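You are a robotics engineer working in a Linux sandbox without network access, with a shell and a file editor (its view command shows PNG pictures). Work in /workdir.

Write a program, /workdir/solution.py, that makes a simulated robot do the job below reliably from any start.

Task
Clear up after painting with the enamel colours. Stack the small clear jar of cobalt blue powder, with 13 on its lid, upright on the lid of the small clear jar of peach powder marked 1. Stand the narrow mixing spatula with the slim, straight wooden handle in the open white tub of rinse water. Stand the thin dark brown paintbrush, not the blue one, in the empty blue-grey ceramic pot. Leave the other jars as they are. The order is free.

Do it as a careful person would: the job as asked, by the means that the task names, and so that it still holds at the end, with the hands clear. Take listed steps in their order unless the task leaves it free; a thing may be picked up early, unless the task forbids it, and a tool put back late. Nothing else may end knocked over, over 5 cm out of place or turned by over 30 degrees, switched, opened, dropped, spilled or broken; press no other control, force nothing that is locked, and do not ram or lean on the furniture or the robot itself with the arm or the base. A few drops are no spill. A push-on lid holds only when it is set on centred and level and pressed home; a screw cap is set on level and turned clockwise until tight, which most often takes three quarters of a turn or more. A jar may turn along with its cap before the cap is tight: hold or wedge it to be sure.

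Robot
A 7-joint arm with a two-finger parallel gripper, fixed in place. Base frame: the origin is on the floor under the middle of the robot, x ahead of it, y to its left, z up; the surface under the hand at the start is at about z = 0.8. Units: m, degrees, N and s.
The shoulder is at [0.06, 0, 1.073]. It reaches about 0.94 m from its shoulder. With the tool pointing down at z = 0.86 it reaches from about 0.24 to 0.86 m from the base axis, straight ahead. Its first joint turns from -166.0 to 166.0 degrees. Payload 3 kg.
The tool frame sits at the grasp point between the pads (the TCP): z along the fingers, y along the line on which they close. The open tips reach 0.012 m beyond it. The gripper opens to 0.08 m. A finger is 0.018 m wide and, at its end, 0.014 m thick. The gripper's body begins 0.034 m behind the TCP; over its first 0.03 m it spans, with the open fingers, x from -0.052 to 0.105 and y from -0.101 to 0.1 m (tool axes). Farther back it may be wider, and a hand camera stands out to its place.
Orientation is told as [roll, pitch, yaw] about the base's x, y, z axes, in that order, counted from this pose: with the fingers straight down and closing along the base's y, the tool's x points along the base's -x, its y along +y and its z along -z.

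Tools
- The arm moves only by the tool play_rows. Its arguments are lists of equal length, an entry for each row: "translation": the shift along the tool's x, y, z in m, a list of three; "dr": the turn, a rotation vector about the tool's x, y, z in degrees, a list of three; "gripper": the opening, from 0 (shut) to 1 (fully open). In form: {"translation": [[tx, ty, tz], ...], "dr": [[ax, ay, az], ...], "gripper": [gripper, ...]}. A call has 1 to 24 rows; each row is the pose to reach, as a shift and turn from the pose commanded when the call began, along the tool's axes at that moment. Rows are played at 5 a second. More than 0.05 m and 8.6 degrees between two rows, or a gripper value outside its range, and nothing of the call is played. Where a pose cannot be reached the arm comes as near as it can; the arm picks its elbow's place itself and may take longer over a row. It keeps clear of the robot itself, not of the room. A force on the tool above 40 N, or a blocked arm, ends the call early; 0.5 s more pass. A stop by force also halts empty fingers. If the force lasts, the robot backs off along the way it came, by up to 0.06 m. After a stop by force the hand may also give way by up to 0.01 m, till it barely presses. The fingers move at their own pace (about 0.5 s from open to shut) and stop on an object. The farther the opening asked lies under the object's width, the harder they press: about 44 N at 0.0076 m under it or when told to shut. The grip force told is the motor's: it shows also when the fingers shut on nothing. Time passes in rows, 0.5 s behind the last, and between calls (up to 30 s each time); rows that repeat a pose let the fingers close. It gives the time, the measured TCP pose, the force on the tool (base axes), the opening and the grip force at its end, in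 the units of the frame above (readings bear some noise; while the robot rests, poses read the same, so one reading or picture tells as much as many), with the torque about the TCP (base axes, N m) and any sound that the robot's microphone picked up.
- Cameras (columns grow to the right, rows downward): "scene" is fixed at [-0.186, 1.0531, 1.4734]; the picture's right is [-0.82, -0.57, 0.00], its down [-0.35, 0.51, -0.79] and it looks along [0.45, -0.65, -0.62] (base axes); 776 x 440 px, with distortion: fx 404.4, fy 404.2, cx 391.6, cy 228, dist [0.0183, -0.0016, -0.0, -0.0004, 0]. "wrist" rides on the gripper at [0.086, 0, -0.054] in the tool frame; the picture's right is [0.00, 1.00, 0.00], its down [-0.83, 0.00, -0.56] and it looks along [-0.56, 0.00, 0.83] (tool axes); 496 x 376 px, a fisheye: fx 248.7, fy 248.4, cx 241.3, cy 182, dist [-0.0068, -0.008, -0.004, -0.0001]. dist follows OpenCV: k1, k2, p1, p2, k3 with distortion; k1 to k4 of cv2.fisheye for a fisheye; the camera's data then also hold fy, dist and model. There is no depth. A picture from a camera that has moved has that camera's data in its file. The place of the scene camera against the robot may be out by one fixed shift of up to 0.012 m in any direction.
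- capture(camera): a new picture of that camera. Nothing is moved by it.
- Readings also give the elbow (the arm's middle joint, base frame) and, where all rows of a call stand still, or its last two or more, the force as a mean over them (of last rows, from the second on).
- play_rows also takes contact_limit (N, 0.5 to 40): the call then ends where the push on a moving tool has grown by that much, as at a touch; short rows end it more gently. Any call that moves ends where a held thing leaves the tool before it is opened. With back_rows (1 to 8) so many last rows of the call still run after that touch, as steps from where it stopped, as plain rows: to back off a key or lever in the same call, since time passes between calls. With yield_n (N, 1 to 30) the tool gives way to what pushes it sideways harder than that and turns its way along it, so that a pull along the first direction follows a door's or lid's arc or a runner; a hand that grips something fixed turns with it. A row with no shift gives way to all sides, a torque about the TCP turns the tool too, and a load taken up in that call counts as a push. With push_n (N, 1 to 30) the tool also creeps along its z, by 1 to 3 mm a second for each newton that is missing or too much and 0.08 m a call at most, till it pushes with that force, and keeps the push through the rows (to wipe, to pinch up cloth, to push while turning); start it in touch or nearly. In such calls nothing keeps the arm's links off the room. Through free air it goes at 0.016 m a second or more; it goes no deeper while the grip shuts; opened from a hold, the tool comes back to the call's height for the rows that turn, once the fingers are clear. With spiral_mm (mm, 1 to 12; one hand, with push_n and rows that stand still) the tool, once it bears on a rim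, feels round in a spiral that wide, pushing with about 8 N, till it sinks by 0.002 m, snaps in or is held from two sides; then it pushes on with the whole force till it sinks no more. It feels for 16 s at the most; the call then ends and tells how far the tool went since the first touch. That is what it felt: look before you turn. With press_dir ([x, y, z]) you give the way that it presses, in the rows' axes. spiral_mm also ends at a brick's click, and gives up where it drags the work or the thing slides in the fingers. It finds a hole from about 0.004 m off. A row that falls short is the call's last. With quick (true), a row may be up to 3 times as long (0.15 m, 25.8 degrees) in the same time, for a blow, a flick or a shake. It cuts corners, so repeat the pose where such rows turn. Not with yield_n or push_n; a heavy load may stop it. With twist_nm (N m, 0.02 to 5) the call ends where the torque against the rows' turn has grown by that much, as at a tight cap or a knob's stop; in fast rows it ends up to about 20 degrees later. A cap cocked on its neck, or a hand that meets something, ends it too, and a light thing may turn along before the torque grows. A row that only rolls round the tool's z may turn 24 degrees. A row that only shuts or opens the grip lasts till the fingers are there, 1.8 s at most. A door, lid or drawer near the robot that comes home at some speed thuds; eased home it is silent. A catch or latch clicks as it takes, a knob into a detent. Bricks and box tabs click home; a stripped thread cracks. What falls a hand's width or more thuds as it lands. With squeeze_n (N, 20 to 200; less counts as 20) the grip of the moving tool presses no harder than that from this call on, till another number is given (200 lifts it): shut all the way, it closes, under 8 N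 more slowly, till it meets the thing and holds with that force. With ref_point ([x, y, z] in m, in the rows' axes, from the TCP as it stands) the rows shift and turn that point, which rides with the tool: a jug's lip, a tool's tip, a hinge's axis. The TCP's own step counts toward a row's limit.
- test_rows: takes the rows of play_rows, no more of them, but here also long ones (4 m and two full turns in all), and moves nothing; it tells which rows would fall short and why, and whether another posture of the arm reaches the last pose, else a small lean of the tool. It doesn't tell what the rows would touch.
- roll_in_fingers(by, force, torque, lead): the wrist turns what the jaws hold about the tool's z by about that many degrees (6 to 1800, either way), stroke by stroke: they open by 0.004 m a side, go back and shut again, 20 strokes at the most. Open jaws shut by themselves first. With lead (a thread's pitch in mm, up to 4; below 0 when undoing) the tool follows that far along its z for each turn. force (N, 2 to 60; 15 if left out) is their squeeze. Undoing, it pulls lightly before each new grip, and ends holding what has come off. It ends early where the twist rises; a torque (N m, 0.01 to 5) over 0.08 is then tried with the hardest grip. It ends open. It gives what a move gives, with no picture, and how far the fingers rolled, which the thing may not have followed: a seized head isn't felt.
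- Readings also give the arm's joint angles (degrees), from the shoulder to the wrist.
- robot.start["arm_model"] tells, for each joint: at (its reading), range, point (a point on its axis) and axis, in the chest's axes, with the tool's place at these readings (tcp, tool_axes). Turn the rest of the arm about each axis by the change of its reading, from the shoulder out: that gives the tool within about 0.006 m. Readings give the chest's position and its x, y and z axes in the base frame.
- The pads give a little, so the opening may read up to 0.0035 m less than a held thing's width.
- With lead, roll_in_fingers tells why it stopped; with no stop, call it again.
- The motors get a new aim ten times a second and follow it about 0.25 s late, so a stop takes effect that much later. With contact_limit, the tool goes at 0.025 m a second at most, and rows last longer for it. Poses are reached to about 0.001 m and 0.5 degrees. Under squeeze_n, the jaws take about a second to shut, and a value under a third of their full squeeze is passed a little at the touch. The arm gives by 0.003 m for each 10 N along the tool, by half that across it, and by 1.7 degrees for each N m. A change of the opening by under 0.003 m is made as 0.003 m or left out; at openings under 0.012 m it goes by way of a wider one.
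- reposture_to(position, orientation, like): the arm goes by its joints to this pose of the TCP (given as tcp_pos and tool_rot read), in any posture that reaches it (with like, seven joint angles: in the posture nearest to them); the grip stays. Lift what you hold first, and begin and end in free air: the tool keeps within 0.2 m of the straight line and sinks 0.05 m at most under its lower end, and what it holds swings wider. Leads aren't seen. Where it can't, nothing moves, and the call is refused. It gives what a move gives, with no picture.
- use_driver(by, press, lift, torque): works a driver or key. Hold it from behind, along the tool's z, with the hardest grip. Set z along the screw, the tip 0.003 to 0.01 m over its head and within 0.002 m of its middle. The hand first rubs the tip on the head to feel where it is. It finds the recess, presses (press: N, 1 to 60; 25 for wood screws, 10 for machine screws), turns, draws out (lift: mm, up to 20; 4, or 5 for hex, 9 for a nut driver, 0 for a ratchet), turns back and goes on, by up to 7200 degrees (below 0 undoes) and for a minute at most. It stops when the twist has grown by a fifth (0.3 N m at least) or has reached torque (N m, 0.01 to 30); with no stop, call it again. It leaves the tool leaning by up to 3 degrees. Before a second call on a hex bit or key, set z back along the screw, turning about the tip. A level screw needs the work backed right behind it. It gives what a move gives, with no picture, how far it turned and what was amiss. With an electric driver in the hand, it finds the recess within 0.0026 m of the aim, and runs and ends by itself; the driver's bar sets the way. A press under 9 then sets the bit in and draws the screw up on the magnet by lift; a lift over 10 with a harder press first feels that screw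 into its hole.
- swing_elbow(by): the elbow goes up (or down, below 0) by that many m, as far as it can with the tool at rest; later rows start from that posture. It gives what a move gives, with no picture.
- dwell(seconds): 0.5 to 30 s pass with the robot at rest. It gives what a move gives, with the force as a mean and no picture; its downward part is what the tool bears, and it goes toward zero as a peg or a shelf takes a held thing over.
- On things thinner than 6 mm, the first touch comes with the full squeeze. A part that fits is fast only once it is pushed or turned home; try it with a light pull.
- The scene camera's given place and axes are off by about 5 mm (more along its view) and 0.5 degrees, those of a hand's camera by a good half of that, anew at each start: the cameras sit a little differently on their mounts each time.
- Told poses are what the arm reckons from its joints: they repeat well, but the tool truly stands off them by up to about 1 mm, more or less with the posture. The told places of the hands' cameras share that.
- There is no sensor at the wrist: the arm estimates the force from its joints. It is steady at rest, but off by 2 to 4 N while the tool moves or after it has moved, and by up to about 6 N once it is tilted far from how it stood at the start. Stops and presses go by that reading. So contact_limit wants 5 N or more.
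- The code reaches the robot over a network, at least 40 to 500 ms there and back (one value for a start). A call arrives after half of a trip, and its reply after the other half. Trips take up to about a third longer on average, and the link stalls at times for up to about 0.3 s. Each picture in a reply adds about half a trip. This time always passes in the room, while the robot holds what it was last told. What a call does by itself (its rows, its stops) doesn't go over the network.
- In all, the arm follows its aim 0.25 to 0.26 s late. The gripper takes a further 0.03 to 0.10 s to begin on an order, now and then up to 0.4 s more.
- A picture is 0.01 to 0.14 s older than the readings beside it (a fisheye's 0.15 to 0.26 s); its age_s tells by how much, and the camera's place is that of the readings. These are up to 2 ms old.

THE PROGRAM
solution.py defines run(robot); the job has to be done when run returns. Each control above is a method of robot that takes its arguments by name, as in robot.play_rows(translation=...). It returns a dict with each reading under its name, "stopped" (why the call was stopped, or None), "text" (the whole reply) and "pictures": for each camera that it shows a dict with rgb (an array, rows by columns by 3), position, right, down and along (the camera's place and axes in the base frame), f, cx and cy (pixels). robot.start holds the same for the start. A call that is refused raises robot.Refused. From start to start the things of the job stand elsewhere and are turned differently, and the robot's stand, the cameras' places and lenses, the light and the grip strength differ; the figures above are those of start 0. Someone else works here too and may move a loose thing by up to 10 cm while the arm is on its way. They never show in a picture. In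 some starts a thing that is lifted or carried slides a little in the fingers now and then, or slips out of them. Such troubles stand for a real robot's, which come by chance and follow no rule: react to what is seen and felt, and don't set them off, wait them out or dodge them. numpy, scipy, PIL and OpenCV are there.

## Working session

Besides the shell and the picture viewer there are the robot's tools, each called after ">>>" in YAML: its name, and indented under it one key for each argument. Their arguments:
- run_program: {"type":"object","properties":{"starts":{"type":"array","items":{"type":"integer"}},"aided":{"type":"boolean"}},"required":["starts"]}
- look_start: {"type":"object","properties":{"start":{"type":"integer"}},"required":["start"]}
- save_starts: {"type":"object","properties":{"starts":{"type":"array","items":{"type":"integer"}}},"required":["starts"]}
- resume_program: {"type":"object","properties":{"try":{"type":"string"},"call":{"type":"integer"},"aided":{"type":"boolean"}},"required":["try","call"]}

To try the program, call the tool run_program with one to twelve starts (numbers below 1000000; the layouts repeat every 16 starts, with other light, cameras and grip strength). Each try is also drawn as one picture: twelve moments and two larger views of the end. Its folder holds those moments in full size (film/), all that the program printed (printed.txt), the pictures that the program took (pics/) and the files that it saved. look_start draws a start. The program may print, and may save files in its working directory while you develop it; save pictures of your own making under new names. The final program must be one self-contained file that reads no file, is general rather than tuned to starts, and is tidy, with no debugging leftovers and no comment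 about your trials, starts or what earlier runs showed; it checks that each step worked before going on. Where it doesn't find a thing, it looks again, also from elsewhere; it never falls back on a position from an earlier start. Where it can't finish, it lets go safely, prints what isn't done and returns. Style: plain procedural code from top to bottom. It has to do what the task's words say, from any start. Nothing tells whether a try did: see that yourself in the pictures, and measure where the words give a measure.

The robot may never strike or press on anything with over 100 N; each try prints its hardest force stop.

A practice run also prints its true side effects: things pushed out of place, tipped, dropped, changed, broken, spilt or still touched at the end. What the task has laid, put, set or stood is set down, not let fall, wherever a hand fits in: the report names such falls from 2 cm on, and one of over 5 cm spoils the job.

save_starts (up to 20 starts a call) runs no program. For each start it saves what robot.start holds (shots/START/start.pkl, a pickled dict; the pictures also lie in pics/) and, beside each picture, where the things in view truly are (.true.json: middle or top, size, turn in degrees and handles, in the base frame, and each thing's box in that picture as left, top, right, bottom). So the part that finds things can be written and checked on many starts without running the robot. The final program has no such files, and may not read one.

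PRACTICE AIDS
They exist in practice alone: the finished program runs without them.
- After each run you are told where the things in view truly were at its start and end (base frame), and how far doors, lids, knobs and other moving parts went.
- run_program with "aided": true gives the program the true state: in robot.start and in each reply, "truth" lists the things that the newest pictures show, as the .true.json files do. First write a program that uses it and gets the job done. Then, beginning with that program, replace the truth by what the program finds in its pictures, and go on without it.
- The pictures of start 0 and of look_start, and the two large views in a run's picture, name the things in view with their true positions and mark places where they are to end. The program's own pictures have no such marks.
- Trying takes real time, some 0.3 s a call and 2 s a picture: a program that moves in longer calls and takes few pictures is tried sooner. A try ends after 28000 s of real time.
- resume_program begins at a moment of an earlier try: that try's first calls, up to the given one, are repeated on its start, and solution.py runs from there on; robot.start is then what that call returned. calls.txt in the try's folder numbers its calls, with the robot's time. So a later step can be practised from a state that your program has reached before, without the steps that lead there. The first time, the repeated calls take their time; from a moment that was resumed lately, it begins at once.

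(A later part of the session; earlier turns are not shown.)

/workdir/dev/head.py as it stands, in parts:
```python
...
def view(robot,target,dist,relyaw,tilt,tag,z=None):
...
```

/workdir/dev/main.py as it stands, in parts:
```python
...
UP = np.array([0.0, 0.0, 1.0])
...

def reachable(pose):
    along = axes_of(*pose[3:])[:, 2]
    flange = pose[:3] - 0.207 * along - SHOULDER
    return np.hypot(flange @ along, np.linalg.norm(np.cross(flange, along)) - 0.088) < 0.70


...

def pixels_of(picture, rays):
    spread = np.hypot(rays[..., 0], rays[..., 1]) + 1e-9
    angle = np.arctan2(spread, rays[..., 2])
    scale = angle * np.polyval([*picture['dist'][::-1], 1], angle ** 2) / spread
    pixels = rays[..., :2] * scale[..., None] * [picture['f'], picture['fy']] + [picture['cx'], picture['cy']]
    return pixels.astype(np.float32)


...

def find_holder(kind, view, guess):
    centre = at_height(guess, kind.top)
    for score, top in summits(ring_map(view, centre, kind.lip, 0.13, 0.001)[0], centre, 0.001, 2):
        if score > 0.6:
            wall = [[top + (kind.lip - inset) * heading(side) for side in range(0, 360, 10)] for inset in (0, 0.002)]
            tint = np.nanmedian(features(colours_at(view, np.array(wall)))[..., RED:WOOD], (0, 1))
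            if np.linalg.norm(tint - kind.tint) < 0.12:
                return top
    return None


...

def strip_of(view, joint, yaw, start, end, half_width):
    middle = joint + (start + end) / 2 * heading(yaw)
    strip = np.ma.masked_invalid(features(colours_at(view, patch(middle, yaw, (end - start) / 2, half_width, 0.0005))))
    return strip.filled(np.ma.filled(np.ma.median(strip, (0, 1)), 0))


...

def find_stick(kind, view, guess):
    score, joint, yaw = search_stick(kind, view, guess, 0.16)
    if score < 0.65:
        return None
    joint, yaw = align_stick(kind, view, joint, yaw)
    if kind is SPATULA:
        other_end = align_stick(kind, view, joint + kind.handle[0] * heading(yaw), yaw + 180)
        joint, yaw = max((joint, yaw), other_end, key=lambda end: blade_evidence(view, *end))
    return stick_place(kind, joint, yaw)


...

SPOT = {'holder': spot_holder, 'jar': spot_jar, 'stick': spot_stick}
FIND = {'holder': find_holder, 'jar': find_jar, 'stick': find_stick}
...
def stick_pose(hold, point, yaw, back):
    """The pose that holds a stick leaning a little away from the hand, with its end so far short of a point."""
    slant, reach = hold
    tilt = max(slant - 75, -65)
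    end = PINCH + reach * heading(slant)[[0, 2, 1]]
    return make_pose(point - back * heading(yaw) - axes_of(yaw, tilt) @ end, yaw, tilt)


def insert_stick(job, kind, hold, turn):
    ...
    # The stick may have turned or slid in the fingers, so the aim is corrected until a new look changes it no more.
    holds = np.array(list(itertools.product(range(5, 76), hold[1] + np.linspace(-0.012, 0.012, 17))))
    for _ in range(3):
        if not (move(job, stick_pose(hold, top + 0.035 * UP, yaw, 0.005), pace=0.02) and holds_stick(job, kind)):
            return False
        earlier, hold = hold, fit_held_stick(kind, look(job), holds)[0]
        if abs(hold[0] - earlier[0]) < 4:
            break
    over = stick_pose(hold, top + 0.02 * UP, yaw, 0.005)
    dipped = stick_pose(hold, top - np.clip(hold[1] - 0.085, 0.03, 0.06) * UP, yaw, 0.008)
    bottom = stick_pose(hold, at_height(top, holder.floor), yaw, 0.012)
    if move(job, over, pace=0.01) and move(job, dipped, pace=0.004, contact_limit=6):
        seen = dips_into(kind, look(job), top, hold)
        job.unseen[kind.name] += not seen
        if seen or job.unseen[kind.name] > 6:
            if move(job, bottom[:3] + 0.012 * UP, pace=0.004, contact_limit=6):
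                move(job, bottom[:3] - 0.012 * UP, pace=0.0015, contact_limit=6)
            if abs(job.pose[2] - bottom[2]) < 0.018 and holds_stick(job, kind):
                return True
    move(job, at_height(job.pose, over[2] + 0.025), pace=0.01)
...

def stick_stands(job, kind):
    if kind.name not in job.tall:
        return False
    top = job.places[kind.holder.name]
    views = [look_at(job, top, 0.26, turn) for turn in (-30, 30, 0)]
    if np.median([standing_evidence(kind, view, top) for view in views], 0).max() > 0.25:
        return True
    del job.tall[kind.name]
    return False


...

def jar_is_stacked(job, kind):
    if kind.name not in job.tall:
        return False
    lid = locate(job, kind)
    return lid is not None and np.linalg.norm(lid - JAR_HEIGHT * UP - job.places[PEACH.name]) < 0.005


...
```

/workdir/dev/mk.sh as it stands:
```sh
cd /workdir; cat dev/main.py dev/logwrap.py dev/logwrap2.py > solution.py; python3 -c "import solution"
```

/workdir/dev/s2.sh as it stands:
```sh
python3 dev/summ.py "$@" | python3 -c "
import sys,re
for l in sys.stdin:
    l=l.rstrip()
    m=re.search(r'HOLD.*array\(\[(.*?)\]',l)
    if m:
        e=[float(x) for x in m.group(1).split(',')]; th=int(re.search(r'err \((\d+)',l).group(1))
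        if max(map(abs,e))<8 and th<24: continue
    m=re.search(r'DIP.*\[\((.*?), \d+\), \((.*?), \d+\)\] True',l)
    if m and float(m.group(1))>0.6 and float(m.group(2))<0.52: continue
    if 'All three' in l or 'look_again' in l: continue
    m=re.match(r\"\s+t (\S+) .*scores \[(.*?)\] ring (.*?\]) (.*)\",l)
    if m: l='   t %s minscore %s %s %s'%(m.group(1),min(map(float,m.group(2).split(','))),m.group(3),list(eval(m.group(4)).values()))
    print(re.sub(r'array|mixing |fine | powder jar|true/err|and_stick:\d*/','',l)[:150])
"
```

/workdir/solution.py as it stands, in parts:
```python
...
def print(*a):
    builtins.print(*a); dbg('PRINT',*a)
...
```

>>> run_program:
  starts: [90,106,122,88,89,82,83,84,85,86,87,91]
  aided: true

```text
start 90: the program ran to its end; ended at 454 s after 218 calls; force stops 0; side effects: none; picture: runs/016_start90/film.png
truly, at the start (base frame, m): cobalt blue powder jar middle [0.247, 0.689, 0.809], turned -45.0 degrees; jar lid middle [0.195, 0.629, 0.815], turned -45.0 degrees; mixing spatula middle [0.194, 0.557, 0.804], turned 126.0 degrees; rinse water tub middle [0.516, 0.492, 0.844], turned -103.0 degrees; fine brush middle [0.105, 0.793, 0.803], turned -18.0 degrees; brush pot middle [0.087, 0.667, 0.842], turned 137.0 degrees; powder spoon middle [0.176, 0.461, 0.803], turned -41.0 degrees; jar lid middle [0.222, 0.6, 0.815], turned -45.0 degrees; peach powder jar middle [0.195, 0.629, 0.809], turned -45.0 degrees; yellow powder jar middle [0.222, 0.6, 0.809], turned -45.0 degrees; jar lid middle [0.249, 0.572, 0.815], turned -45.0 degrees; jar lid middle [0.222, 0.656, 0.815], turned -45.0 degrees; orange powder jar middle [0.249, 0.572, 0.809], turned -45.0 degrees; jar lid middle [0.276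, 0.546, 0.815], turned -45.0 degrees; jar lid middle [0.249, 0.628, 0.815], turned -45.0 degrees; red powder jar middle [0.276, 0.546, 0.809], turned -45.0 degrees
truly, at the end (base frame, m): cobalt blue powder jar middle [0.195, 0.63, 0.829], turned -20.0 degrees; jar lid middle [0.195, 0.629, 0.815], turned -45.0 degrees; mixing spatula middle [0.515, 0.499, 0.858], turned -73.0 degrees; rinse water tub middle [0.516, 0.492, 0.844], turned -103.0 degrees; fine brush middle [0.068, 0.678, 0.883], turned 151.0 degrees; brush pot middle [0.087, 0.667, 0.842], turned 137.0 degrees; jar lid middle [0.195, 0.63, 0.834], turned -20.0 degrees; jar lid middle [0.222, 0.656, 0.815], turned -45.0 degrees; peach powder jar middle [0.195, 0.629, 0.809], turned -45.0 degrees; jar lid middle [0.222, 0.6, 0.815], turned -45.0 degrees; jar lid middle [0.249, 0.628, 0.815], turned -45.0 degrees; yellow powder jar middle [0.222, 0.6, 0.809], turned -45.0 degrees; jar lid middle [0.249, 0.572, 0.815], turned -45.0 degrees; jar lid middle [0.272, 0.66, 0.815], turned -45.0 degrees; clear flux jar lid middle [-0.018, 0.852, 0.839], turned -45.0 degrees; orange powder jar middle [0.249, 0.572, 0.809], turned -45.0 degrees
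truly, parts that move: timer dial turns from 0 (shut) to 300 (open) degrees: 0 at the start, 0 to 0 on the way, 0 at the end; timer start key slides from 0 (shut) to 2 (open) mm: -0 at the start, -0 to -0 on the way, -0 at the end; scale power key slides from 0 (shut) to 2 (open) mm: -0 at the start, -0 to -0 on the way, -0 at the end; scale tare key slides from 0 (shut) to 2 (open) mm: -0 at the start, -0 to -0 on the way, -0 at the end
All three steps are done and checked.

start 106: the program ran to its end; ended at 412 s after 214 calls; force stops 0; side effects: none; picture: runs/016_start106/film.png
truly, at the start (base frame, m): jar lid middle [0.195, 0.629, 0.815], turned -45.0 degrees; mixing spatula middle [0.194, 0.557, 0.804], turned 126.0 degrees; rinse water tub middle [0.516, 0.492, 0.844], turned -103.0 degrees; fine brush middle [0.105, 0.793, 0.803], turned -18.0 degrees; brush pot middle [0.087, 0.667, 0.842], turned 137.0 degrees; powder spoon middle [0.176, 0.46, 0.803], turned -41.0 degrees
truly, at the end (base frame, m): cobalt blue powder jar middle [0.195, 0.629, 0.829], turned -20.0 degrees; jar lid middle [0.195, 0.629, 0.815], turned -45.0 degrees; mixing spatula middle [0.515, 0.499, 0.858], turned -73.0 degrees; rinse water tub middle [0.516, 0.492, 0.844], turned -103.0 degrees; fine brush middle [0.067, 0.677, 0.883], turned 151.0 degrees; brush pot middle [0.087, 0.667, 0.842], turned 137.0 degrees; jar lid middle [0.195, 0.629, 0.834], turned -20.0 degrees; jar lid middle [0.223, 0.656, 0.815], turned -45.0 degrees; jar lid middle [0.222, 0.6, 0.815], turned -45.0 degrees; jar lid middle [0.249, 0.628, 0.815], turned -45.0 degrees; jar lid middle [0.249, 0.572, 0.815], turned -45.0 degrees; leaf green powder jar middle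 [0.249, 0.628, 0.809], turned -45.0 degrees; jar lid middle [0.272, 0.659, 0.815], turned -45.0 degrees; clear flux jar lid middle [-0.018, 0.852, 0.839], turned -45.0 degrees; jar lid middle [0.28, 0.596, 0.815], turned -45.0 degrees; powder spoon middle [0.176, 0.46, 0.803], turned -41.0 degrees
truly, parts that move: timer dial turns from 0 (shut) to 300 (open) degrees: 0 at the start, 0 to 0 on the way, 0 at the end; timer start key slides from 0 (shut) to 2 (open) mm: -0 at the start, -0 to -0 on the way, -0 at the end; scale power key slides from 0 (shut) to 2 (open) mm: -0 at the start, -0 to -0 on the way, -0 at the end; scale tare key slides from 0 (shut) to 2 (open) mm: -0 at the start, -0 to -0 on the way, -0 at the end
All three steps are done and checked.

start 122: the program ran to its end; ended at 372 s after 192 calls; force stops 0; side effects: none; picture: runs/016_start122/film.png
truly, at the start (base frame, m): cobalt blue powder jar middle [0.247, 0.688, 0.809], turned -45.0 degrees; jar lid middle [0.195, 0.629, 0.815], turned -45.0 degrees; mixing spatula middle [0.194, 0.557, 0.804], turned 126.0 degrees; rinse water tub middle [0.516, 0.492, 0.844], turned -103.0 degrees; fine brush middle [0.105, 0.793, 0.803], turned -18.0 degrees; brush pot middle [0.087, 0.667, 0.842], turned 137.0 degrees; leaf green paint pot lid middle [0.34, 0.317, 0.827], turned -45.0 degrees; sky blue paint pot lid middle [0.38, 0.278, 0.827], turned -45.0 degrees; red paint pot lid middle [0.301, 0.357, 0.827], turned -45.0 degrees; white mixing dish middle [0.431, 0.417, 0.81], turned -45.0 degrees; blue mixing dish middle [0.46, 0.354, 0.81], turned -45.0 degrees; leaf green paint pot middle [0.34, 0.317, 0.815], turned -45.0 degrees; sky blue paint pot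 middle [0.38, 0.278, 0.815], turned -45.0 degrees; red paint pot middle [0.301, 0.357, 0.815], turned -45.0 degrees; jar lid middle [0.326, 0.491, 0.815], turned -45.0 degrees; jar lid middle [0.409, 0.524, 0.815], turned -45.0 degrees
truly, at the end (base frame, m): cobalt blue powder jar middle [0.195, 0.63, 0.829], turned -20.0 degrees; jar lid middle [0.195, 0.629, 0.815], turned -45.0 degrees; mixing spatula middle [0.515, 0.499, 0.858], turned -73.0 degrees; rinse water tub middle [0.516, 0.492, 0.844], turned -103.0 degrees; fine brush middle [0.069, 0.679, 0.883], turned 146.0 degrees; brush pot middle [0.087, 0.667, 0.842], turned 137.0 degrees; jar lid middle [0.195, 0.63, 0.834], turned -20.0 degrees; jar lid middle [0.223, 0.656, 0.815], turned -45.0 degrees; peach powder jar middle [0.195, 0.629, 0.809], turned -45.0 degrees; jar lid middle [0.222, 0.6, 0.815], turned -45.0 degrees; jar lid middle [0.249, 0.628, 0.815], turned -45.0 degrees; yellow powder jar middle [0.222, 0.6, 0.809], turned -45.0 degrees; clear flux jar lid middle [-0.018, 0.852, 0.839], turned -45.0 degrees; jar lid middle [0.272, 0.659, 0.815], turned -45.0 degrees; leaf green powder jar middle [0.249, 0.628, 0.809], turned -45.0 degrees; jar lid middle [0.249, 0.572, 0.815], turned -45.0 degrees
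truly, parts that move: timer dial turns from 0 (shut) to 300 (open) degrees: 0 at the start, 0 to 0 on the way, 0 at the end; timer start key slides from 0 (shut) to 2 (open) mm: -0 at the start, -0 to -0 on the way, -0 at the end; scale power key slides from 0 (shut) to 2 (open) mm: -0 at the start, -0 to -0 on the way, -0 at the end; scale tare key slides from 0 (shut) to 2 (open) mm: -0 at the start, -0 to -0 on the way, -0 at the end
All three steps are done and checked.

start 88: the program ran to its end; ended at 377 s after 212 calls; force stops 0; side effects: none; picture: runs/016_start88/film.png
truly, at the start (base frame, m): cobalt blue powder jar middle [0.212, 0.653, 0.809], turned -45.0 degrees; jar lid middle [0.16, 0.594, 0.815], turned -45.0 degrees; mixing spatula middle [0.12, 0.4, 0.804], turned -47.0 degrees; rinse water tub middle [0.464, 0.468, 0.844], turned 151.0 degrees; fine brush middle [0.07, 0.757, 0.803], turned -18.0 degrees; brush pot middle [-0.017, 0.699, 0.842], turned 37.0 degrees; leaf green paint pot lid middle [0.305, 0.282, 0.827], turned -45.0 degrees; red paint pot lid middle [0.265, 0.322, 0.827], turned -45.0 degrees; sky blue paint pot lid middle [0.344, 0.243, 0.827], turned -45.0 degrees; leaf green paint pot middle [0.305, 0.282, 0.815], turned -45.0 degrees; red paint pot middle [0.265, 0.322, 0.815], turned -45.0 degrees; white mixing dish middle [0.396, 0.382, 0.81], turned -45.0 degrees; blue mixing dish middle [0.424, 0.318, 0.81], turned -45.0 degrees; jar lid middle [0.291, 0.455, 0.815], turned -45.0 degrees; sky blue paint pot middle [0.344, 0.243, 0.815], turned -45.0 degrees; jar lid middle [0.331, 0.485, 0.815], turned -45.0 degrees
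truly, at the end (base frame, m): cobalt blue powder jar middle [0.16, 0.594, 0.829], turned -45.0 degrees; jar lid middle [0.16, 0.594, 0.815], turned -45.0 degrees; mixing spatula middle [0.461, 0.474, 0.858], turned -72.0 degrees; rinse water tub middle [0.464, 0.468, 0.844], turned 151.0 degrees; fine brush middle [-0.037, 0.708, 0.883], turned 157.0 degrees; brush pot middle [-0.017, 0.699, 0.842], turned 37.0 degrees; clear flux jar lid middle [-0.053, 0.817, 0.839], turned -45.0 degrees; clear flux jar middle [-0.053, 0.817, 0.821], turned -45.0 degrees; jar lid middle [0.16, 0.594, 0.834], turned -45.0 degrees; eraser middle [0.037, 0.832, 0.805], turned 17.0 degrees; jar lid middle [0.187, 0.621, 0.815], turned -45.0 degrees; peach powder jar middle [0.16, 0.594, 0.809], turned -45.0 degrees; graphite box lid middle [0.136, 0.822, 0.809], turned -51.0 degrees; olive green powder jar middle [0.187, 0.621, 0.809], turned -45.0 degrees; jar lid middle [0.187, 0.565, 0.815], turned -45.0 degrees; blank white disc middle [-0.007, 0.891, 0.801], turned -45.0 degrees
truly, parts that move: timer dial turns from 0 (shut) to 300 (open) degrees: 0 at the start, 0 to 0 on the way, 0 at the end; timer start key slides from 0 (shut) to 2 (open) mm: -0 at the start, -0 to -0 on the way, -0 at the end; scale power key slides from 0 (shut) to 2 (open) mm: -0 at the start, -0 to -0 on the way, -0 at the end; scale tare key slides from 0 (shut) to 2 (open) mm: -0 at the start, -0 to -0 on the way, -0 at the end; pencil tin lid turns from 0 (shut) to 110 (open) degrees: -0 at the start, -0 to -0 on the way, -0 at the end
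All three steps are done and checked.

start 89: the program ran to its end; ended at 390 s after 195 calls; force stops 0; side effects: none; picture: runs/016_start89/film.png
truly, at the start (base frame, m): cobalt blue powder jar middle [0.611, 0.262, 0.809], turned -90.0 degrees; jar lid middle [0.533, 0.257, 0.815], turned -90.0 degrees; mixing spatula middle [0.368, 0.147, 0.804], turned -92.0 degrees; rinse water tub middle [0.767, -0.088, 0.844], turned 140.0 degrees; fine brush middle [0.585, 0.436, 0.803], turned -63.0 degrees; brush pot middle [0.431, 0.461, 0.842], turned 66.0 degrees; red paint pot lid middle [0.415, -0.01, 0.827], turned -90.0 degrees; leaf green paint pot lid middle [0.415, -0.066, 0.827], turned -90.0 degrees; sky blue paint pot lid middle [0.415, -0.122, 0.827], turned -90.0 degrees; red paint pot middle [0.415, -0.01, 0.815], turned -90.0 degrees; leaf green paint pot middle [0.415, -0.066, 0.815], turned -90.0 degrees; jar lid middle [0.528, 0.066, 0.815], turned -90.0 degrees; white mixing dish middle [0.55, -0.06, 0.81], turned -90.0 degrees; jar lid middle [0.577, 0.059, 0.815], turned -90.0 degrees; pink powder jar middle [0.528, 0.066, 0.809], turned -90.0 degrees; blue mixing dish middle [0.525, -0.125, 0.81], turned -90.0 degrees
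truly, at the end (base frame, m): cobalt blue powder jar middle [0.532, 0.257, 0.829], turned -90.0 degrees; jar lid middle [0.533, 0.257, 0.815], turned -90.0 degrees; mixing spatula middle [0.772, -0.083, 0.858], turned -128.0 degrees; rinse water tub middle [0.767, -0.088, 0.844], turned 140.0 degrees; fine brush middle [0.423, 0.482, 0.883], turned 111.0 degrees; brush pot middle [0.431, 0.461, 0.842], turned 66.0 degrees; clear flux jar lid middle [0.54, 0.565, 0.839], turned -90.0 degrees; clear flux jar middle [0.54, 0.565, 0.821], turned -90.0 degrees; jar lid middle [0.532, 0.257, 0.834], turned -90.0 degrees; eraser middle [0.615, 0.512, 0.805], turned -28.0 degrees; steel burnisher middle [0.432, 0.649, 0.808], turned -80.0 degrees; peach powder jar middle [0.533, 0.257, 0.809], turned -90.0 degrees; jar lid middle [0.571, 0.256, 0.815], turned -90.0 degrees; blank white disc middle [0.625, 0.585, 0.801], turned -90.0 degrees; red enamel sifter middle [0.539, 0.688, 0.815], turned 145.0 degrees; graphite box lid middle [0.678, 0.435, 0.809], turned -96.0 degrees
truly, parts that move: timer dial turns from 0 (shut) to 300 (open) degrees: 0 at the start, 0 to 0 on the way, 0 at the end; timer start key slides from 0 (shut) to 2 (open) mm: -0 at the start, -0 to -0 on the way, -0 at the end; scale power key slides from 0 (shut) to 2 (open) mm: -0 at the start, -0 to -0 on the way, -0 at the end; scale tare key slides from 0 (shut) to 2 (open) mm: -0 at the start, -0 to -0 on the way, -0 at the end; pipette bulb slides from 0 (shut) to 3 (open) mm: -0 at the start, -0 to -0 on the way, -0 at the end
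All three steps are done and checked.

start 82: the program ran to its end; ended at 360 s after 195 calls; force stops 0; side effects: none; picture: runs/016_start82/film.png
truly, at the start (base frame, m): cobalt blue powder jar middle [0.611, 0.362, 0.809], turned -90.0 degrees; jar lid middle [0.533, 0.357, 0.815], turned -90.0 degrees; mixing spatula middle [0.354, 0.314, 0.804], turned -90.0 degrees; rinse water tub middle [0.819, 0.014, 0.844], turned 173.0 degrees; fine brush middle [0.585, 0.536, 0.803], turned -63.0 degrees; brush pot middle [0.463, 0.539, 0.842], turned 122.0 degrees; jar lid middle [0.531, 0.24, 0.815], turned -90.0 degrees; jar lid middle [0.531, 0.278, 0.815], turned -90.0 degrees; jar lid middle [0.541, 0.203, 0.815], turned -90.0 degrees; powder spoon middle [0.4, 0.251, 0.803], turned -86.0 degrees; jar lid middle [0.531, 0.317, 0.815], turned -90.0 degrees; jar lid middle [0.528, 0.166, 0.815], turned -90.0 degrees; jar lid middle [0.569, 0.234, 0.815], turned -90.0 degrees; jar lid middle [0.569, 0.273, 0.815], turned -90.0 degrees; red paint pot lid middle [0.415, 0.09, 0.827], turned -90.0 degrees; pink powder jar middle [0.528, 0.166, 0.809], turned -90.0 degrees
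truly, at the end (base frame, m): cobalt blue powder jar middle [0.533, 0.357, 0.829], turned -90.0 degrees; jar lid middle [0.533, 0.357, 0.815], turned -90.0 degrees; mixing spatula middle [0.823, 0.019, 0.858], turned -119.0 degrees; rinse water tub middle [0.819, 0.014, 0.844], turned 173.0 degrees; fine brush middle [0.456, 0.56, 0.883], turned 109.0 degrees; brush pot middle [0.463, 0.539, 0.842], turned 122.0 degrees; clear flux jar lid middle [0.54, 0.665, 0.839], turned -90.0 degrees; jar lid middle [0.533, 0.357, 0.834], turned -90.0 degrees; clear flux jar middle [0.54, 0.665, 0.821], turned -90.0 degrees; eraser middle [0.615, 0.612, 0.805], turned -28.0 degrees; jar lid middle [0.571, 0.356, 0.815], turned -90.0 degrees; olive green powder jar middle [0.571, 0.356, 0.809], turned -90.0 degrees; jar lid middle [0.531, 0.317, 0.815], turned -90.0 degrees; graphite box lid middle [0.678, 0.535, 0.809], turned -96.0 degrees; graphite stick box middle [0.678, 0.535, 0.807], turned -96.0 degrees; jar lid middle [0.57, 0.318, 0.815], turned -90.0 degrees
truly, parts that move: scale power key slides from 0 (shut) to 2 (open) mm: -0 at the start, -0 to -0 on the way, -0 at the end; scale tare key slides from 0 (shut) to 2 (open) mm: -0 at the start, -0 to -0 on the way, -0 at the end; timer start key slides from 0 (shut) to 2 (open) mm: -0 at the start, -0 to -0 on the way, -0 at the end; timer dial turns from 0 (shut) to 300 (open) degrees: 0 at the start, 0 to 0 on the way, 0 at the end; pencil tin lid turns from 0 (shut) to 110 (open) degrees: -0 at the start, -0 to -0 on the way, -0 at the end; pipette bulb slides from 0 (shut) to 3 (open) mm: -0 at the start, -0 to -0 on the way, -0 at the end
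All three steps are done and checked.

start 83: the program ran to its end; ended at 353 s after 194 calls; force stops 0; side effects: none; picture: runs/016_start83/film.png
truly, at the start (base frame, m): cobalt blue powder jar middle [0.561, 0.262, 0.809], turned -90.0 degrees; jar lid middle [0.483, 0.257, 0.815], turned -90.0 degrees; mixing spatula middle [0.338, 0.337, 0.804], turned 178.0 degrees; rinse water tub middle [0.729, -0.082, 0.844], turned -171.0 degrees; fine brush middle [0.535, 0.436, 0.803], turned -63.0 degrees; brush pot middle [0.356, 0.449, 0.842], turned -56.0 degrees; jar lid middle [0.481, 0.178, 0.815], turned -90.0 degrees; jar lid middle [0.481, 0.217, 0.815], turned -90.0 degrees; jar lid middle [0.481, 0.14, 0.815], turned -90.0 degrees; jar lid middle [0.519, 0.173, 0.815], turned -90.0 degrees; jar lid middle [0.52, 0.218, 0.815], turned -90.0 degrees; jar lid middle [0.519, 0.134, 0.815], turned -90.0 degrees; jar lid middle [0.491, 0.103, 0.815], turned -90.0 degrees; orange powder jar middle [0.481, 0.178, 0.809], turned -90.0 degrees; jar lid middle [0.521, 0.257, 0.815], turned -90.0 degrees; yellow powder jar middle [0.481, 0.217, 0.809], turned -90.0 degrees
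truly, at the end (base frame, m): cobalt blue powder jar middle [0.482, 0.257, 0.829], turned -90.0 degrees; jar lid middle [0.483, 0.257, 0.815], turned -90.0 degrees; mixing spatula middle [0.733, -0.077, 0.858], turned -127.0 degrees; rinse water tub middle [0.729, -0.082, 0.844], turned -171.0 degrees; fine brush middle [0.345, 0.468, 0.883], turned 116.0 degrees; brush pot middle [0.356, 0.449, 0.842], turned -56.0 degrees; clear flux jar lid middle [0.49, 0.565, 0.839], turned -90.0 degrees; clear flux jar middle [0.49, 0.565, 0.821], turned -90.0 degrees; jar lid middle [0.482, 0.257, 0.834], turned -90.0 degrees; eraser middle [0.565, 0.512, 0.805], turned -28.0 degrees; steel burnisher middle [0.382, 0.649, 0.808], turned -80.0 degrees; peach powder jar middle [0.483, 0.257, 0.809], turned -90.0 degrees; jar lid middle [0.521, 0.257, 0.815], turned -90.0 degrees; jar lid middle [0.481, 0.217, 0.815], turned -90.0 degrees; yellow powder jar middle [0.481, 0.217, 0.809], turned -90.0 degrees; blank white disc middle [0.575, 0.585, 0.801], turned -90.0 degrees
truly, parts that move: timer dial turns from 0 (shut) to 300 (open) degrees: 0 at the start, 0 to 0 on the way, 0 at the end; timer start key slides from 0 (shut) to 2 (open) mm: -0 at the start, -0 to -0 on the way, -0 at the end; scale power key slides from 0 (shut) to 2 (open) mm: -0 at the start, -0 to -0 on the way, -0 at the end; scale tare key slides from 0 (shut) to 2 (open) mm: -0 at the start, -0 to -0 on the way, -0 at the end; pencil tin lid turns from 0 (shut) to 110 (open) degrees: -0 at the start, -0 to -0 on the way, -0 at the end; sprayer button slides from 0 (shut) to 4 (open) mm: -0 at the start, -0 to -0 on the way, -0 at the end; pipette bulb slides from 0 (shut) to 3 (open) mm: -0 at the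 start, -0 to -0 on the way, -0 at the end
All three steps are done and checked.

start 84: the program ran to its end; ended at 374 s after 216 calls; force stops 0; side effects: none; picture: runs/016_start84/film.png
truly, at the start (base frame, m): jar lid middle [0.533, 0.357, 0.815], turned -90.0 degrees; mixing spatula middle [0.428, 0.436, 0.804], turned -173.0 degrees; rinse water tub middle [0.761, 0.019, 0.844], turned 77.0 degrees; fine brush middle [0.585, 0.536, 0.803], turned -63.0 degrees; brush pot middle [0.434, 0.526, 0.842], turned 120.0 degrees; leaf green paint pot lid middle [0.415, 0.034, 0.827], turned -90.0 degrees; sky blue paint pot lid middle [0.415, -0.022, 0.827], turned -90.0 degrees; red paint pot lid middle [0.415, 0.09, 0.827], turned -90.0 degrees; leaf green paint pot middle [0.415, 0.034, 0.815], turned -90.0 degrees; blue mixing dish middle [0.525, -0.025, 0.81], turned -90.0 degrees; sky blue paint pot middle [0.415, -0.022, 0.815], turned -90.0 degrees; white mixing dish middle [0.55, 0.04, 0.81], turned -90.0 degrees; red paint pot middle [0.415, 0.09, 0.815], turned -90.0 degrees; jar lid middle [0.527, 0.167, 0.815], turned -90.0 degrees; jar lid middle [0.577, 0.159, 0.815], turned -90.0 degrees; jar lid middle [0.61, 0.132, 0.815], turned -90.0 degrees
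truly, at the end (base frame, m): cobalt blue powder jar middle [0.533, 0.357, 0.829], turned -90.0 degrees; jar lid middle [0.533, 0.357, 0.815], turned -90.0 degrees; mixing spatula middle [0.763, 0.025, 0.858], turned -115.0 degrees; rinse water tub middle [0.761, 0.019, 0.844], turned 77.0 degrees; fine brush middle [0.423, 0.545, 0.883], turned 120.0 degrees; brush pot middle [0.434, 0.526, 0.842], turned 120.0 degrees; clear flux jar lid middle [0.54, 0.665, 0.839], turned -90.0 degrees; jar lid middle [0.533, 0.357, 0.834], turned -90.0 degrees; clear flux jar middle [0.54, 0.665, 0.821], turned -90.0 degrees; peach powder jar middle [0.533, 0.357, 0.809], turned -90.0 degrees; jar lid middle [0.571, 0.357, 0.815], turned -90.0 degrees; eraser middle [0.615, 0.612, 0.805], turned -28.0 degrees; jar lid middle [0.531, 0.317, 0.815], turned -90.0 degrees; yellow powder jar middle [0.531, 0.317, 0.809], turned -90.0 degrees; jar lid middle [0.57, 0.318, 0.815], turned -90.0 degrees; graphite box lid middle [0.678, 0.535, 0.809], turned -96.0 degrees
truly, parts that move: timer dial turns from 0 (shut) to 300 (open) degrees: 0 at the start, 0 to 0 on the way, 0 at the end; timer start key slides from 0 (shut) to 2 (open) mm: -0 at the start, -0 to -0 on the way, -0 at the end; scale power key slides from 0 (shut) to 2 (open) mm: -0 at the start, -0 to -0 on the way, -0 at the end; scale tare key slides from 0 (shut) to 2 (open) mm: -0 at the start, -0 to -0 on the way, -0 at the end; pencil tin lid turns from 0 (shut) to 110 (open) degrees: -0 at the start, -0 to -0 on the way, -0 at the end; pipette bulb slides from 0 (shut) to 3 (open) mm: -0 at the start, -0 to -0 on the way, -0 at the end
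All three steps are done and checked.

start 85: the program ran to its end; ended at 385 s after 198 calls; force stops 0; side effects: none; picture: runs/016_start85/film.png
truly, at the start (base frame, m): cobalt blue powder jar middle [0.661, 0.262, 0.809], turned -90.0 degrees; jar lid middle [0.583, 0.257, 0.815], turned -90.0 degrees; mixing spatula middle [0.41, 0.202, 0.804], turned 99.0 degrees; rinse water tub middle [0.72, -0.095, 0.844], turned -90.0 degrees; fine brush middle [0.635, 0.436, 0.803], turned -63.0 degrees; brush pot middle [0.457, 0.516, 0.842], turned 177.0 degrees; powder spoon middle [0.45, 0.151, 0.803], turned -86.0 degrees
truly, at the end (base frame, m): cobalt blue powder jar middle [0.584, 0.257, 0.829], turned -90.0 degrees; jar lid middle [0.583, 0.257, 0.815], turned -90.0 degrees; mixing spatula middle [0.724, -0.09, 0.858], turned -126.0 degrees; rinse water tub middle [0.72, -0.095, 0.844], turned -90.0 degrees; fine brush middle [0.45, 0.537, 0.883], turned 110.0 degrees; brush pot middle [0.457, 0.516, 0.842], turned 177.0 degrees; clear flux jar lid middle [0.59, 0.565, 0.839], turned -90.0 degrees; clear flux jar middle [0.59, 0.565, 0.821], turned -90.0 degrees; steel burnisher middle [0.482, 0.649, 0.808], turned -80.0 degrees; eraser middle [0.665, 0.512, 0.805], turned -28.0 degrees; red enamel sifter middle [0.589, 0.688, 0.815], turned 145.0 degrees; blank white disc middle [0.675, 0.585, 0.801], turned -90.0 degrees; jar lid middle [0.584, 0.257, 0.834], turned -90.0 degrees; graphite box lid middle [0.728, 0.435, 0.809], turned -96.0 degrees; leaf disc middle [0.705, 0.622, 0.801], turned -50.0 degrees; peach powder jar middle [0.583, 0.257, 0.809], turned -90.0 degrees
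truly, parts that move: timer dial turns from 0 (shut) to 300 (open) degrees: 0 at the start, 0 to 0 on the way, 0 at the end; timer start key slides from 0 (shut) to 2 (open) mm: -0 at the start, -0 to -0 on the way, -0 at the end; scale power key slides from 0 (shut) to 2 (open) mm: -0 at the start, -0 to -0 on the way, -0 at the end; scale tare key slides from 0 (shut) to 2 (open) mm: -0 at the start, -0 to -0 on the way, -0 at the end; sprayer button slides from 0 (shut) to 4 (open) mm: -0 at the start, -0 to -0 on the way, -0 at the end
All three steps are done and checked.

start 86: the program ran to its end; ended at 347 s after 195 calls; force stops 0; side effects: none; picture: runs/016_start86/film.png
truly, at the start (base frame, m): cobalt blue powder jar middle [0.611, 0.312, 0.809], turned -90.0 degrees; jar lid middle [0.533, 0.307, 0.815], turned -90.0 degrees; mixing spatula middle [0.437, 0.349, 0.804], turned -119.0 degrees; rinse water tub middle [0.646, -0.007, 0.844], turned -6.0 degrees; fine brush middle [0.585, 0.486, 0.803], turned -63.0 degrees; brush pot middle [0.408, 0.483, 0.842], turned -4.0 degrees; sky blue paint pot lid middle [0.415, -0.072, 0.827], turned -90.0 degrees; blue mixing dish middle [0.525, -0.075, 0.81], turned -90.0 degrees; leaf green paint pot lid middle [0.415, -0.016, 0.827], turned -90.0 degrees; scale tare key middle [0.501, -0.198, 0.815], slid to -0.0 (shut 0.0, open 0.002); sky blue paint pot middle [0.415, -0.072, 0.815], turned -90.0 degrees; white mixing dish middle [0.55, -0.01, 0.81], turned -90.0 degrees; red paint pot lid middle [0.415, 0.04, 0.827], turned -90.0 degrees; leaf green paint pot middle [0.415, -0.016, 0.815], turned -90.0 degrees; pocket scale middle [0.455, -0.23, 0.809], turned -90.0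 degrees; scale power key middle [0.501, -0.262, 0.815], slid to -0.0 (shut 0.0, open 0.002)
truly, at the end (base frame, m): cobalt blue powder jar middle [0.532, 0.307, 0.829], turned -90.0 degrees; jar lid middle [0.533, 0.307, 0.815], turned -90.0 degrees; mixing spatula middle [0.65, -0.002, 0.858], turned -123.0 degrees; rinse water tub middle [0.646, -0.007, 0.844], turned -6.0 degrees; fine brush middle [0.401, 0.504, 0.883], turned 110.0 degrees; brush pot middle [0.408, 0.483, 0.842], turned -4.0 degrees; clear flux jar lid middle [0.54, 0.615, 0.839], turned -90.0 degrees; jar lid middle [0.532, 0.307, 0.834], turned -90.0 degrees; clear flux jar middle [0.54, 0.615, 0.821], turned -90.0 degrees; peach powder jar middle [0.533, 0.307, 0.809], turned -90.0 degrees; eraser middle [0.615, 0.562, 0.805], turned -28.0 degrees; jar lid middle [0.571, 0.307, 0.815], turned -90.0 degrees; jar lid middle [0.531, 0.267, 0.815], turned -90.0 degrees; steel burnisher middle [0.432, 0.699, 0.808], turned -80.0 degrees; yellow powder jar middle [0.531, 0.267, 0.809], turned -90.0 degrees; powder spoon middle [0.4, 0.201, 0.803], turned -86.0 degrees
truly, parts that move: scale tare key slides from 0 (shut) to 2 (open) mm: -0 at the start, -0 to -0 on the way, -0 at the end; scale power key slides from 0 (shut) to 2 (open) mm: -0 at the start, -0 to -0 on the way, -0 at the end; timer dial turns from 0 (shut) to 300 (open) degrees: 0 at the start, 0 to 0 on the way, 0 at the end; timer start key slides from 0 (shut) to 2 (open) mm: -0 at the start, -0 to -0 on the way, -0 at the end
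All three steps are done and checked.

start 87: the program ran to its end; ended at 352 s after 189 calls; force stops 0; side effects: none; picture: runs/016_start87/film.png
truly, at the start (base frame, m): cobalt blue powder jar middle [0.561, 0.362, 0.809], turned -90.0 degrees; jar lid middle [0.483, 0.357, 0.815], turned -90.0 degrees; mixing spatula middle [0.414, 0.268, 0.804], turned 114.0 degrees; rinse water tub middle [0.584, 0.033, 0.844], turned -67.0 degrees; fine brush middle [0.535, 0.536, 0.803], turned -63.0 degrees; brush pot middle [0.437, 0.513, 0.842], turned -6.0 degrees; sky blue paint pot lid middle [0.365, -0.022, 0.827], turned -90.0 degrees; leaf green paint pot lid middle [0.365, 0.034, 0.827], turned -90.0 degrees; blue mixing dish middle [0.475, -0.025, 0.81], turned -90.0 degrees; white mixing dish middle [0.5, 0.04, 0.81], turned -90.0 degrees; sky blue paint pot middle [0.365, -0.022, 0.815], turned -90.0 degrees; red paint pot lid middle [0.365, 0.09, 0.827], turned -90.0 degrees; scale tare key middle [0.451, -0.148, 0.815], slid to -0.0 (shut 0.0, open 0.002); leaf green paint pot middle [0.365, 0.034, 0.815], turned -90.0 degrees; red paint pot middle [0.365, 0.09, 0.815], turned -90.0 degrees; pocket scale middle [0.405, -0.18, 0.809], turned -90.0 degrees
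truly, at the end (base frame, m): cobalt blue powder jar middle [0.483, 0.357, 0.829], turned -90.0 degrees; jar lid middle [0.483, 0.357, 0.815], turned -90.0 degrees; mixing spatula middle [0.589, 0.038, 0.858], turned -118.0 degrees; rinse water tub middle [0.584, 0.033, 0.844], turned -67.0 degrees; fine brush middle [0.429, 0.534, 0.883], turned 113.0 degrees; brush pot middle [0.437, 0.513, 0.842], turned -6.0 degrees; clear flux jar lid middle [0.49, 0.665, 0.839], turned -90.0 degrees; jar lid middle [0.483, 0.357, 0.834], turned -90.0 degrees; clear flux jar middle [0.49, 0.665, 0.821], turned -90.0 degrees; jar lid middle [0.521, 0.357, 0.815], turned -90.0 degrees; peach powder jar middle [0.483, 0.357, 0.809], turned -90.0 degrees; eraser middle [0.565, 0.612, 0.805], turned -28.0 degrees; olive green powder jar middle [0.521, 0.357, 0.809], turned -90.0 degrees; jar lid middle [0.481, 0.317, 0.815], turned -90.0 degrees; graphite box lid middle [0.628, 0.535, 0.809], turned -96.0 degrees; jar lid middle [0.52, 0.318, 0.815], turned -90.0 degrees
truly, parts that move: scale tare key slides from 0 (shut) to 2 (open) mm: -0 at the start, -0 to -0 on the way, -0 at the end; timer dial turns from 0 (shut) to 300 (open) degrees: 0 at the start, 0 to 0 on the way, 0 at the end; timer start key slides from 0 (shut) to 2 (open) mm: -0 at the start, -0 to -0 on the way, -0 at the end; scale power key slides from 0 (shut) to 2 (open) mm: -0 at the start, -0 to -0 on the way, -0 at the end; pencil tin lid turns from 0 (shut) to 110 (open) degrees: -0 at the start, -0 to -0 on the way, -0 at the end
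All three steps are done and checked.

start 91: the program ran to its end; ended at 345 s after 189 calls; force stops 0; side effects: none; picture: runs/016_start91/film.png
truly, at the start (base frame, m): cobalt blue powder jar middle [0.247, 0.688, 0.809], turned -45.0 degrees; jar lid middle [0.195, 0.629, 0.815], turned -45.0 degrees; mixing spatula middle [0.343, 0.392, 0.804], turned -39.0 degrees; rinse water tub middle [0.501, 0.506, 0.844], turned -164.0 degrees; fine brush middle [0.105, 0.793, 0.803], turned -18.0 degrees; brush pot middle [0.035, 0.624, 0.842], turned -124.0 degrees; red paint pot lid middle [0.301, 0.357, 0.827], turned -45.0 degrees; powder spoon middle [0.176, 0.46, 0.803], turned -41.0 degrees; red paint pot middle [0.301, 0.357, 0.815], turned -45.0 degrees; leaf green paint pot lid middle [0.34, 0.317, 0.827], turned -45.0 degrees; leaf green paint pot middle [0.34, 0.317, 0.815], turned -45.0 degrees; jar lid middle [0.326, 0.491, 0.815], turned -45.0 degrees; sky blue paint pot lid middle [0.38, 0.278, 0.827], turned -45.0 degrees; jar lid middle [0.276, 0.545, 0.815], turned -45.0 degrees; jar lid middle [0.31, 0.526, 0.815], turned -45.0 degrees; pink powder jar middle [0.326, 0.491, 0.809], turned -45.0 degrees
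truly, at the end (base frame, m): cobalt blue powder jar middle [0.196, 0.63, 0.829], turned -45.0 degrees; jar lid middle [0.195, 0.629, 0.815], turned -45.0 degrees; mixing spatula middle [0.499, 0.513, 0.858], turned -71.0 degrees; rinse water tub middle [0.501, 0.506, 0.844], turned -164.0 degrees; fine brush middle [0.017, 0.636, 0.883], turned 150.0 degrees; brush pot middle [0.035, 0.624, 0.842], turned -124.0 degrees; jar lid middle [0.196, 0.63, 0.834], turned -45.0 degrees; peach powder jar middle [0.195, 0.629, 0.809], turned -45.0 degrees; jar lid middle [0.222, 0.6, 0.815], turned -45.0 degrees; jar lid middle [0.223, 0.656, 0.815], turned -45.0 degrees; yellow powder jar middle [0.222, 0.6, 0.809], turned -45.0 degrees; powder spoon middle [0.176, 0.46, 0.803], turned -41.0 degrees; clear flux jar lid middle [-0.018, 0.852, 0.839], turned -45.0 degrees; olive green powder jar middle [0.223, 0.656, 0.809], turned -45.0 degrees; jar lid middle [0.249, 0.628, 0.815], turned -45.0 degrees; jar lid middle [0.249, 0.572, 0.815], turned -45.0 degrees
truly, parts that move: timer dial turns from 0 (shut) to 300 (open) degrees: 0 at the start, 0 to 0 on the way, 0 at the end; timer start key slides from 0 (shut) to 2 (open) mm: -0 at the start, -0 to -0 on the way, -0 at the end; scale power key slides from 0 (shut) to 2 (open) mm: -0 at the start, -0 to -0 on the way, -0 at the end; scale tare key slides from 0 (shut) to 2 (open) mm: -0 at the start, -0 to -0 on the way, -0 at the end
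All three steps are done and checked.
```

```bash
cd /workdir; sh dev/s2.sh runs/016_*; grep -h DIP runs/016_*/log.txt | sed 's/ *DIP //' | sort | awk '{printf "%s; ", $0} END{print ""}' | sed 's/fine brush //g; s/mixing spatula /S/g'
```

```text
== runs/016_start106
   MOVED spatula [0.194, 0.557, 0.804] 126.0 -> [0.188, 0.499, 0.804] 127.0 0 @116.6 sttake_stick:687
   FIND spatula None err None 0.28 @116.6 sttake_stick:687
   >> take_stick ['spatula'] None @116.6 sttake_stick:687
   t 411.5 minscore 0.28 ['0.65', '0.76'] [1.8, 2.8, 3.1, 1.2, 1.9, 1.8]
== runs/016_start122
   t 372.2 minscore 0.88 ['0.62', '0.63'] [1.0, 1.5, 2.9, 0.8, 0.9, 1.3]
== runs/016_start82
   slide spatula [-1.1 -0.1  3.7] @125.2 ert_stick:736/sight_holder:716
   slide spatula [-0.3 -0.5  3.5] @128.1 insert_stick:743
   HOLD spatula [26.      0.1195]  (21, ([-3.,  0.,  9.])) q 0.89 @129.9 insert_stick:743
   slide brush [-3.9 -0.1  0.6] @300.1 ert_stick:736/sight_holder:716
   t 359.8 minscore 0.89 ['0.57', '0.71'] [1.8, 3.2, 3.5, 1.3, 1.6, 2.1]
== runs/016_start83
   t 353.3 minscore 0.88 ['0.53', '0.73'] [1.4, 1.4, 3.2, 1.2, 1.8, 1.3]
== runs/016_start84
   MOVED spatula [0.428, 0.436, 0.804] -173.0 -> [0.449, 0.484, 0.804] -178.0 0 @98.7 sttake_stick:687
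   FIND spatula None err None 0.27 @98.7 sttake_stick:687
   >> take_stick ['spatula'] None @98.7 sttake_stick:687
   t 374.2 minscore 0.27 ['0.52', '0.66'] [1.1, 2.2, 3.4, 1.4, 1.1, 1.7]
== runs/016_start85
   slide spatula [-1.4  0.2  2.8] @141.6 ert_stick:736/sight_holder:716
   t 385.0 minscore 0.85 ['0.62', '0.76'] [2.0, 1.0, 3.2, 1.2, 1.4, 1.7]
== runs/016_start86
   t 346.6 minscore 0.91 ['0.75', '0.84'] [2.1, 3.2, 2.6, 1.4, 1.6, 1.7]
== runs/016_start87
   t 352.1 minscore 0.88 ['0.58', '0.71'] [1.6, 1.4, 3.0, 0.7, 1.1, 1.3]
== runs/016_start88
   MOVED spatula [0.12, 0.4, 0.804] -47.0 -> [0.159, 0.351, 0.804] -46.0 0 @97.6 sttake_stick:687
   >> take_stick ['spatula'] None @97.6 sttake_stick:687
   t 377.0 minscore 0.91 ['0.53', '0.66'] [2.0, 2.1, 3.3, 1.4, 1.7, 1.6]
== runs/016_start89
   t 390.1 minscore 0.84 ['0.46', '0.74'] [2.1, 1.4, 3.3, 1.5, 1.8, 1.9]
== runs/016_start90
   slide spatula [-1.3  1.   2.8] @151.5 ert_stick:736/sight_holder:716
   !! stopped in row 7: the held thing left the tool; the commanded pose is now the measured one ['stopped in row 7: the held thing left the tool; the
   MOVED brush [0.1, 0.786, 0.827] -10.0 -> [0.061, 0.766, 0.803] -7.0 10 @332.6 sttake_stick:707
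   >> take_stick ['brush'] None @332.6 sttake_stick:707
   t 453.4 minscore 0.84 ['0.55', '0.61'] [1.4, 2.0, 3.4, 0.8, 2.0, 2.3]
== runs/016_start91
   t 344.6 minscore 0.89 ['0.67', '0.76'] [1.4, 1.4, 3.3, 0.7, 0.9, 1.4]
[(0.63, 63), (0.0, 0)] True; [(0.64, 59), (0.0, 0)] True; [(0.68, 60), (0.23, 7)] True; [(0.75, 55), (0.26, 7)] True; [(0.76, 56), (0.4, 10)] True; [(0.77, 53), (0.1, 15)] True; [(0.79, 39), (0.19, 39)] True; [(0.79, 53), (0.36, 10)] True; [(0.79, 58), (0.19, 7)] True; [(0.81, 42), (0.27, 40)] True; [(0.81, 54), (0.27, 11)] True; [(0.82, 40), (0.15, 38)] True; S[(0.67, 46), (0.24, 31)] True; S[(0.74, 46), (0.19, 30)] True; S[(0.74, 55), (0.3, 30)] True; S[(0.78, 56), (0.42, 24)] True; S[(0.79, 51), (0.27, 30)] True; S[(0.79, 56), (0.26, 20)] True; S[(0.79, 58), (0.25, 25)] True; S[(0.79, 70), (0.0, 0)] True; S[(0.82, 58), (0.43, 21)] True; S[(0.82, 77), (0.37, 6)] True; S[(0.83, 52), (0.41, 29)] True; S[(0.84, 71), (0.17, 2)] True; 
```

```bash
cd /workdir; for f in runs/0*/log.txt; do n=$(grep -c "held thing left" $f); if [ $n -gt 0 ]; then echo "== $f $n"; grep -B2 -A1 "held thing left" $f | grep -v "!!" | cut -c1-150; fi; done 2>/dev/null | head -90; ls runs | wc -l
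```

```text
== runs/007_start32/log.txt 2
   pic 27 stand:156/look:104
 93.4 play_ stand:159/move:76 p[0.1574 0.4348 0.8297] r[ -0 15 133.] g0.0000/30 f[ 3 -1 -2.] q[ 88 14 -8 141 -18 35 -38.]
      held mixing spatula [40.1 -2.2 37.3] yaw -47.0 tilt 0 [0.8, 0.808]
--
   pic 38 stand:156/look:104
 128.5 play_ stand:159/move:76 p[0.1575 0.437 0.8313] r[ 0 15 133.] g0.0000/33 f[ 2 0 -1.] q[ 87 14 -7 141 -17 36 -38.]
      held mixing spatula [41.2  0.9 39.2] yaw -48.0 tilt 0 [0.8, 0.808]
== runs/008_start36/log.txt 1
   pic 51 stand:164/look:109
 218.7 play_ stand:166 p[0.6008 0.5047 0.9119] r[ -0 15 -63.] g0.0000/24 f[ 0 -1 0.] q[37 42 5 81 14 54 95.]
      MOVED fine brush [0.585, 0.536, 0.828] -63.0 -> [0.593, 0.526, 0.803] -62.0 27
== runs/008_start40/log.txt 1
   pic 53 stand:164/look:109
 207.8 play_ stand:166 p[0.1033 0.7467 0.9173] r[ 0 15 -18.] g0.0000/15 f[0 0 1.] q[80 44 5 78 13 56 94.]
      MOVED fine brush [0.07, 0.757, 0.825] -18.0 -> [0.081, 0.754, 0.803] -18.0 10
== runs/008_start41/log.txt 2
   pic 16 stand:161/look:109
 77.1 play_ stand:164 p[0.3698 0.1881 0.8312] r[ 0 15 88.] g0.0000/21 f[ 1 -2 1.] q[ 63  4 -28 156 -20 30 -36.]
      held mixing spatula [31.8  1.3 36.6] yaw -92.0 tilt 0 [0.8, 0.808]
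--
   pic 38 stand:161/look:109
 172.9 play_ stand:164 p[0.368 0.1891 0.8316] r[ 0 15 88.] g0.0000/21 f[ 2 -1 -3.] q[ 68  4 -34 157 -19 30 -36.]
      held mixing spatula [32.8  1.5 37.1] yaw -92.0 tilt 0 [0.8, 0.808]
== runs/008_start46/log.txt 1
   pic 16 stand:161/look:109
 62.3 play_ stand:164 p[0.1288 0.3943 0.8304] r[ 0 15 133.] g0.0000/32 f[-1 0 -3.] q[ 97  9 -14 149 -17 33 -35.]
      held mixing spatula [31.8  0.  35.8] yaw -47.0 tilt 0 [0.8, 0.808]
== runs/010_start53/log.txt 1
      held fine brush [31.2  0.1 20.3] yaw -63.0 tilt 11 [0.821, 0.831]
 318.0 play_ stand_stick:705/take_stick:649 p[0.6508 0.4045 0.921 ] r[ 0 15 -63.] g0.0000/26 f[-0 1 2.] q[25 38 8 86 12 55 87.]
      MOVED fine brush [0.635, 0.436, 0.826] -63.0 -> [0.648, 0.414, 0.803] -62.0 9
== runs/015_start74/log.txt 1
      DIP fine brush [(0.56, 8), (0.0, 0)] False
 349.7 play_ stand_stick:774/insert_stick:751 p[0.0686 0.6703 1.0421] r[ 0 -61 168.] g0.0000/27 f[-2 -1 -2.] q[ 43  32  40  98  47  65 -113.]
      MOVED fine brush [0.073, 0.67, 0.94] 168.0 -> [-0.03, 0.695, 0.807] 159.0 127
== runs/015_start78/log.txt 1
      held fine brush [30.5  0.9 19.7] yaw -18.0 tilt 8 [0.822, 0.831]
 336.2 play_ stand_stick:770/take_stick:699 p[0.1377 0.7106 0.8919] r[ -0 15 -18.] g0.0000/34 f[-1 -1 -1.] q[74 40 9 88 12 51 91.]
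      MOVED fine brush [0.105, 0.722, 0.826] -18.0 -> [0.111, 0.721, 0.803] -17.0 9
== runs/016_start90/log.txt 1
      held fine brush [53.2  1.1 24.9] yaw -10.0 tilt 13 [0.821, 0.833]
 332.6 play_ stand_stick:778/take_stick:707 p[0.1558 0.7672 0.9519] r[ 0 15 -10.] g0.0000/20 f[ 0 3 -1.] q[77 51 4 60 13 70 85.]
      MOVED fine brush [0.1, 0.786, 0.827] -10.0 -> [0.061, 0.766, 0.803] -7.0 10
78
```

```bash
cd /workdir; python3 - <<'EOF'
s=open('dev/main.py').read()
def rep(a,b):
    global s
    assert s.count(a)==1,(s.count(a),a)
    s=s.replace(a,b)
def doc(head,text): rep(head+'\n',head+'\n    """'+text+'"""\n')
doc('def reachable(pose):','Whether the wrist joint lies near enough to the shoulder in this pose.')
doc('def pixels_of(picture, rays):',"Where rays, given in the camera's axes, fall in its fisheye picture.")
doc('def find_holder(kind, view, guess):','Finds a rim of the right size and colour near the guess.')
doc('def strip_of(view, joint, yaw, start, end, half_width):',"The features of a strip along a stick's line.")
doc('def find_stick(kind, view, guess):','Finds the stick lying near the guess, and which way it points.')
doc('def stick_stands(job, kind):','Tells whether the stick is seen to stand out of its holder.')
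doc('def jar_is_stacked(job, kind):','Tells whether lid 13 is seen one jar above the place of lid 1.')
rep("SPOT = {'holder'","# SPOT gives rough guesses from a survey; FIND gives an exact place, or None, from one close view.\nSPOT = {'holder'")
rep("    dipped = stick_pose(","\n    # The stick is first dipped so far that the camera sees the holder's mouth, and only then lowered to the bottom.\n    dipped = stick_pose(")
rep("""    over = stick_pose(hold, top + 0.02 * UP, yaw, 0.005)

    # The stick is first dipped so far that the camera sees the holder's mouth, and only then lowered to the bottom.
""","""
    # The stick is first dipped so far that the camera sees the holder's mouth, and only then lowered to the bottom.
    over = stick_pose(hold, top + 0.02 * UP, yaw, 0.005)
""")
open('dev/main.py','w').write(s)
import ast
t=ast.parse(s)
names=[n.id for n in ast.walk(t) if isinstance(n,ast.Name) and isinstance(n.ctx,ast.Load)]
defs=[n.name for n in t.body if isinstance(n,ast.FunctionDef)]+[x.id for n in t.body if isinstance(n,ast.Assign) for tg in n.targets for x in ast.walk(tg) if isinstance(x,ast.Name)]
print('unused',[d for d in defs if d not in names])
EOF
awk 'length>120{print FILENAME": "FNR": "length}' dev/main.py; cp dev/main.py dev/main_v3.py; cp dev/main.py solution.py; python3 -c "import solution"; grep -n -i -E "open\(|truth|pickle|print\(" solution.py; wc -l solution.py
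```

```text
unused ['run']
640:    print(f'The {kind.name} was not found.')
958:    print('Not done: ' + '; '.join(left) + '.' if left else 'All three steps are done and checked.')
958 solution.py
```

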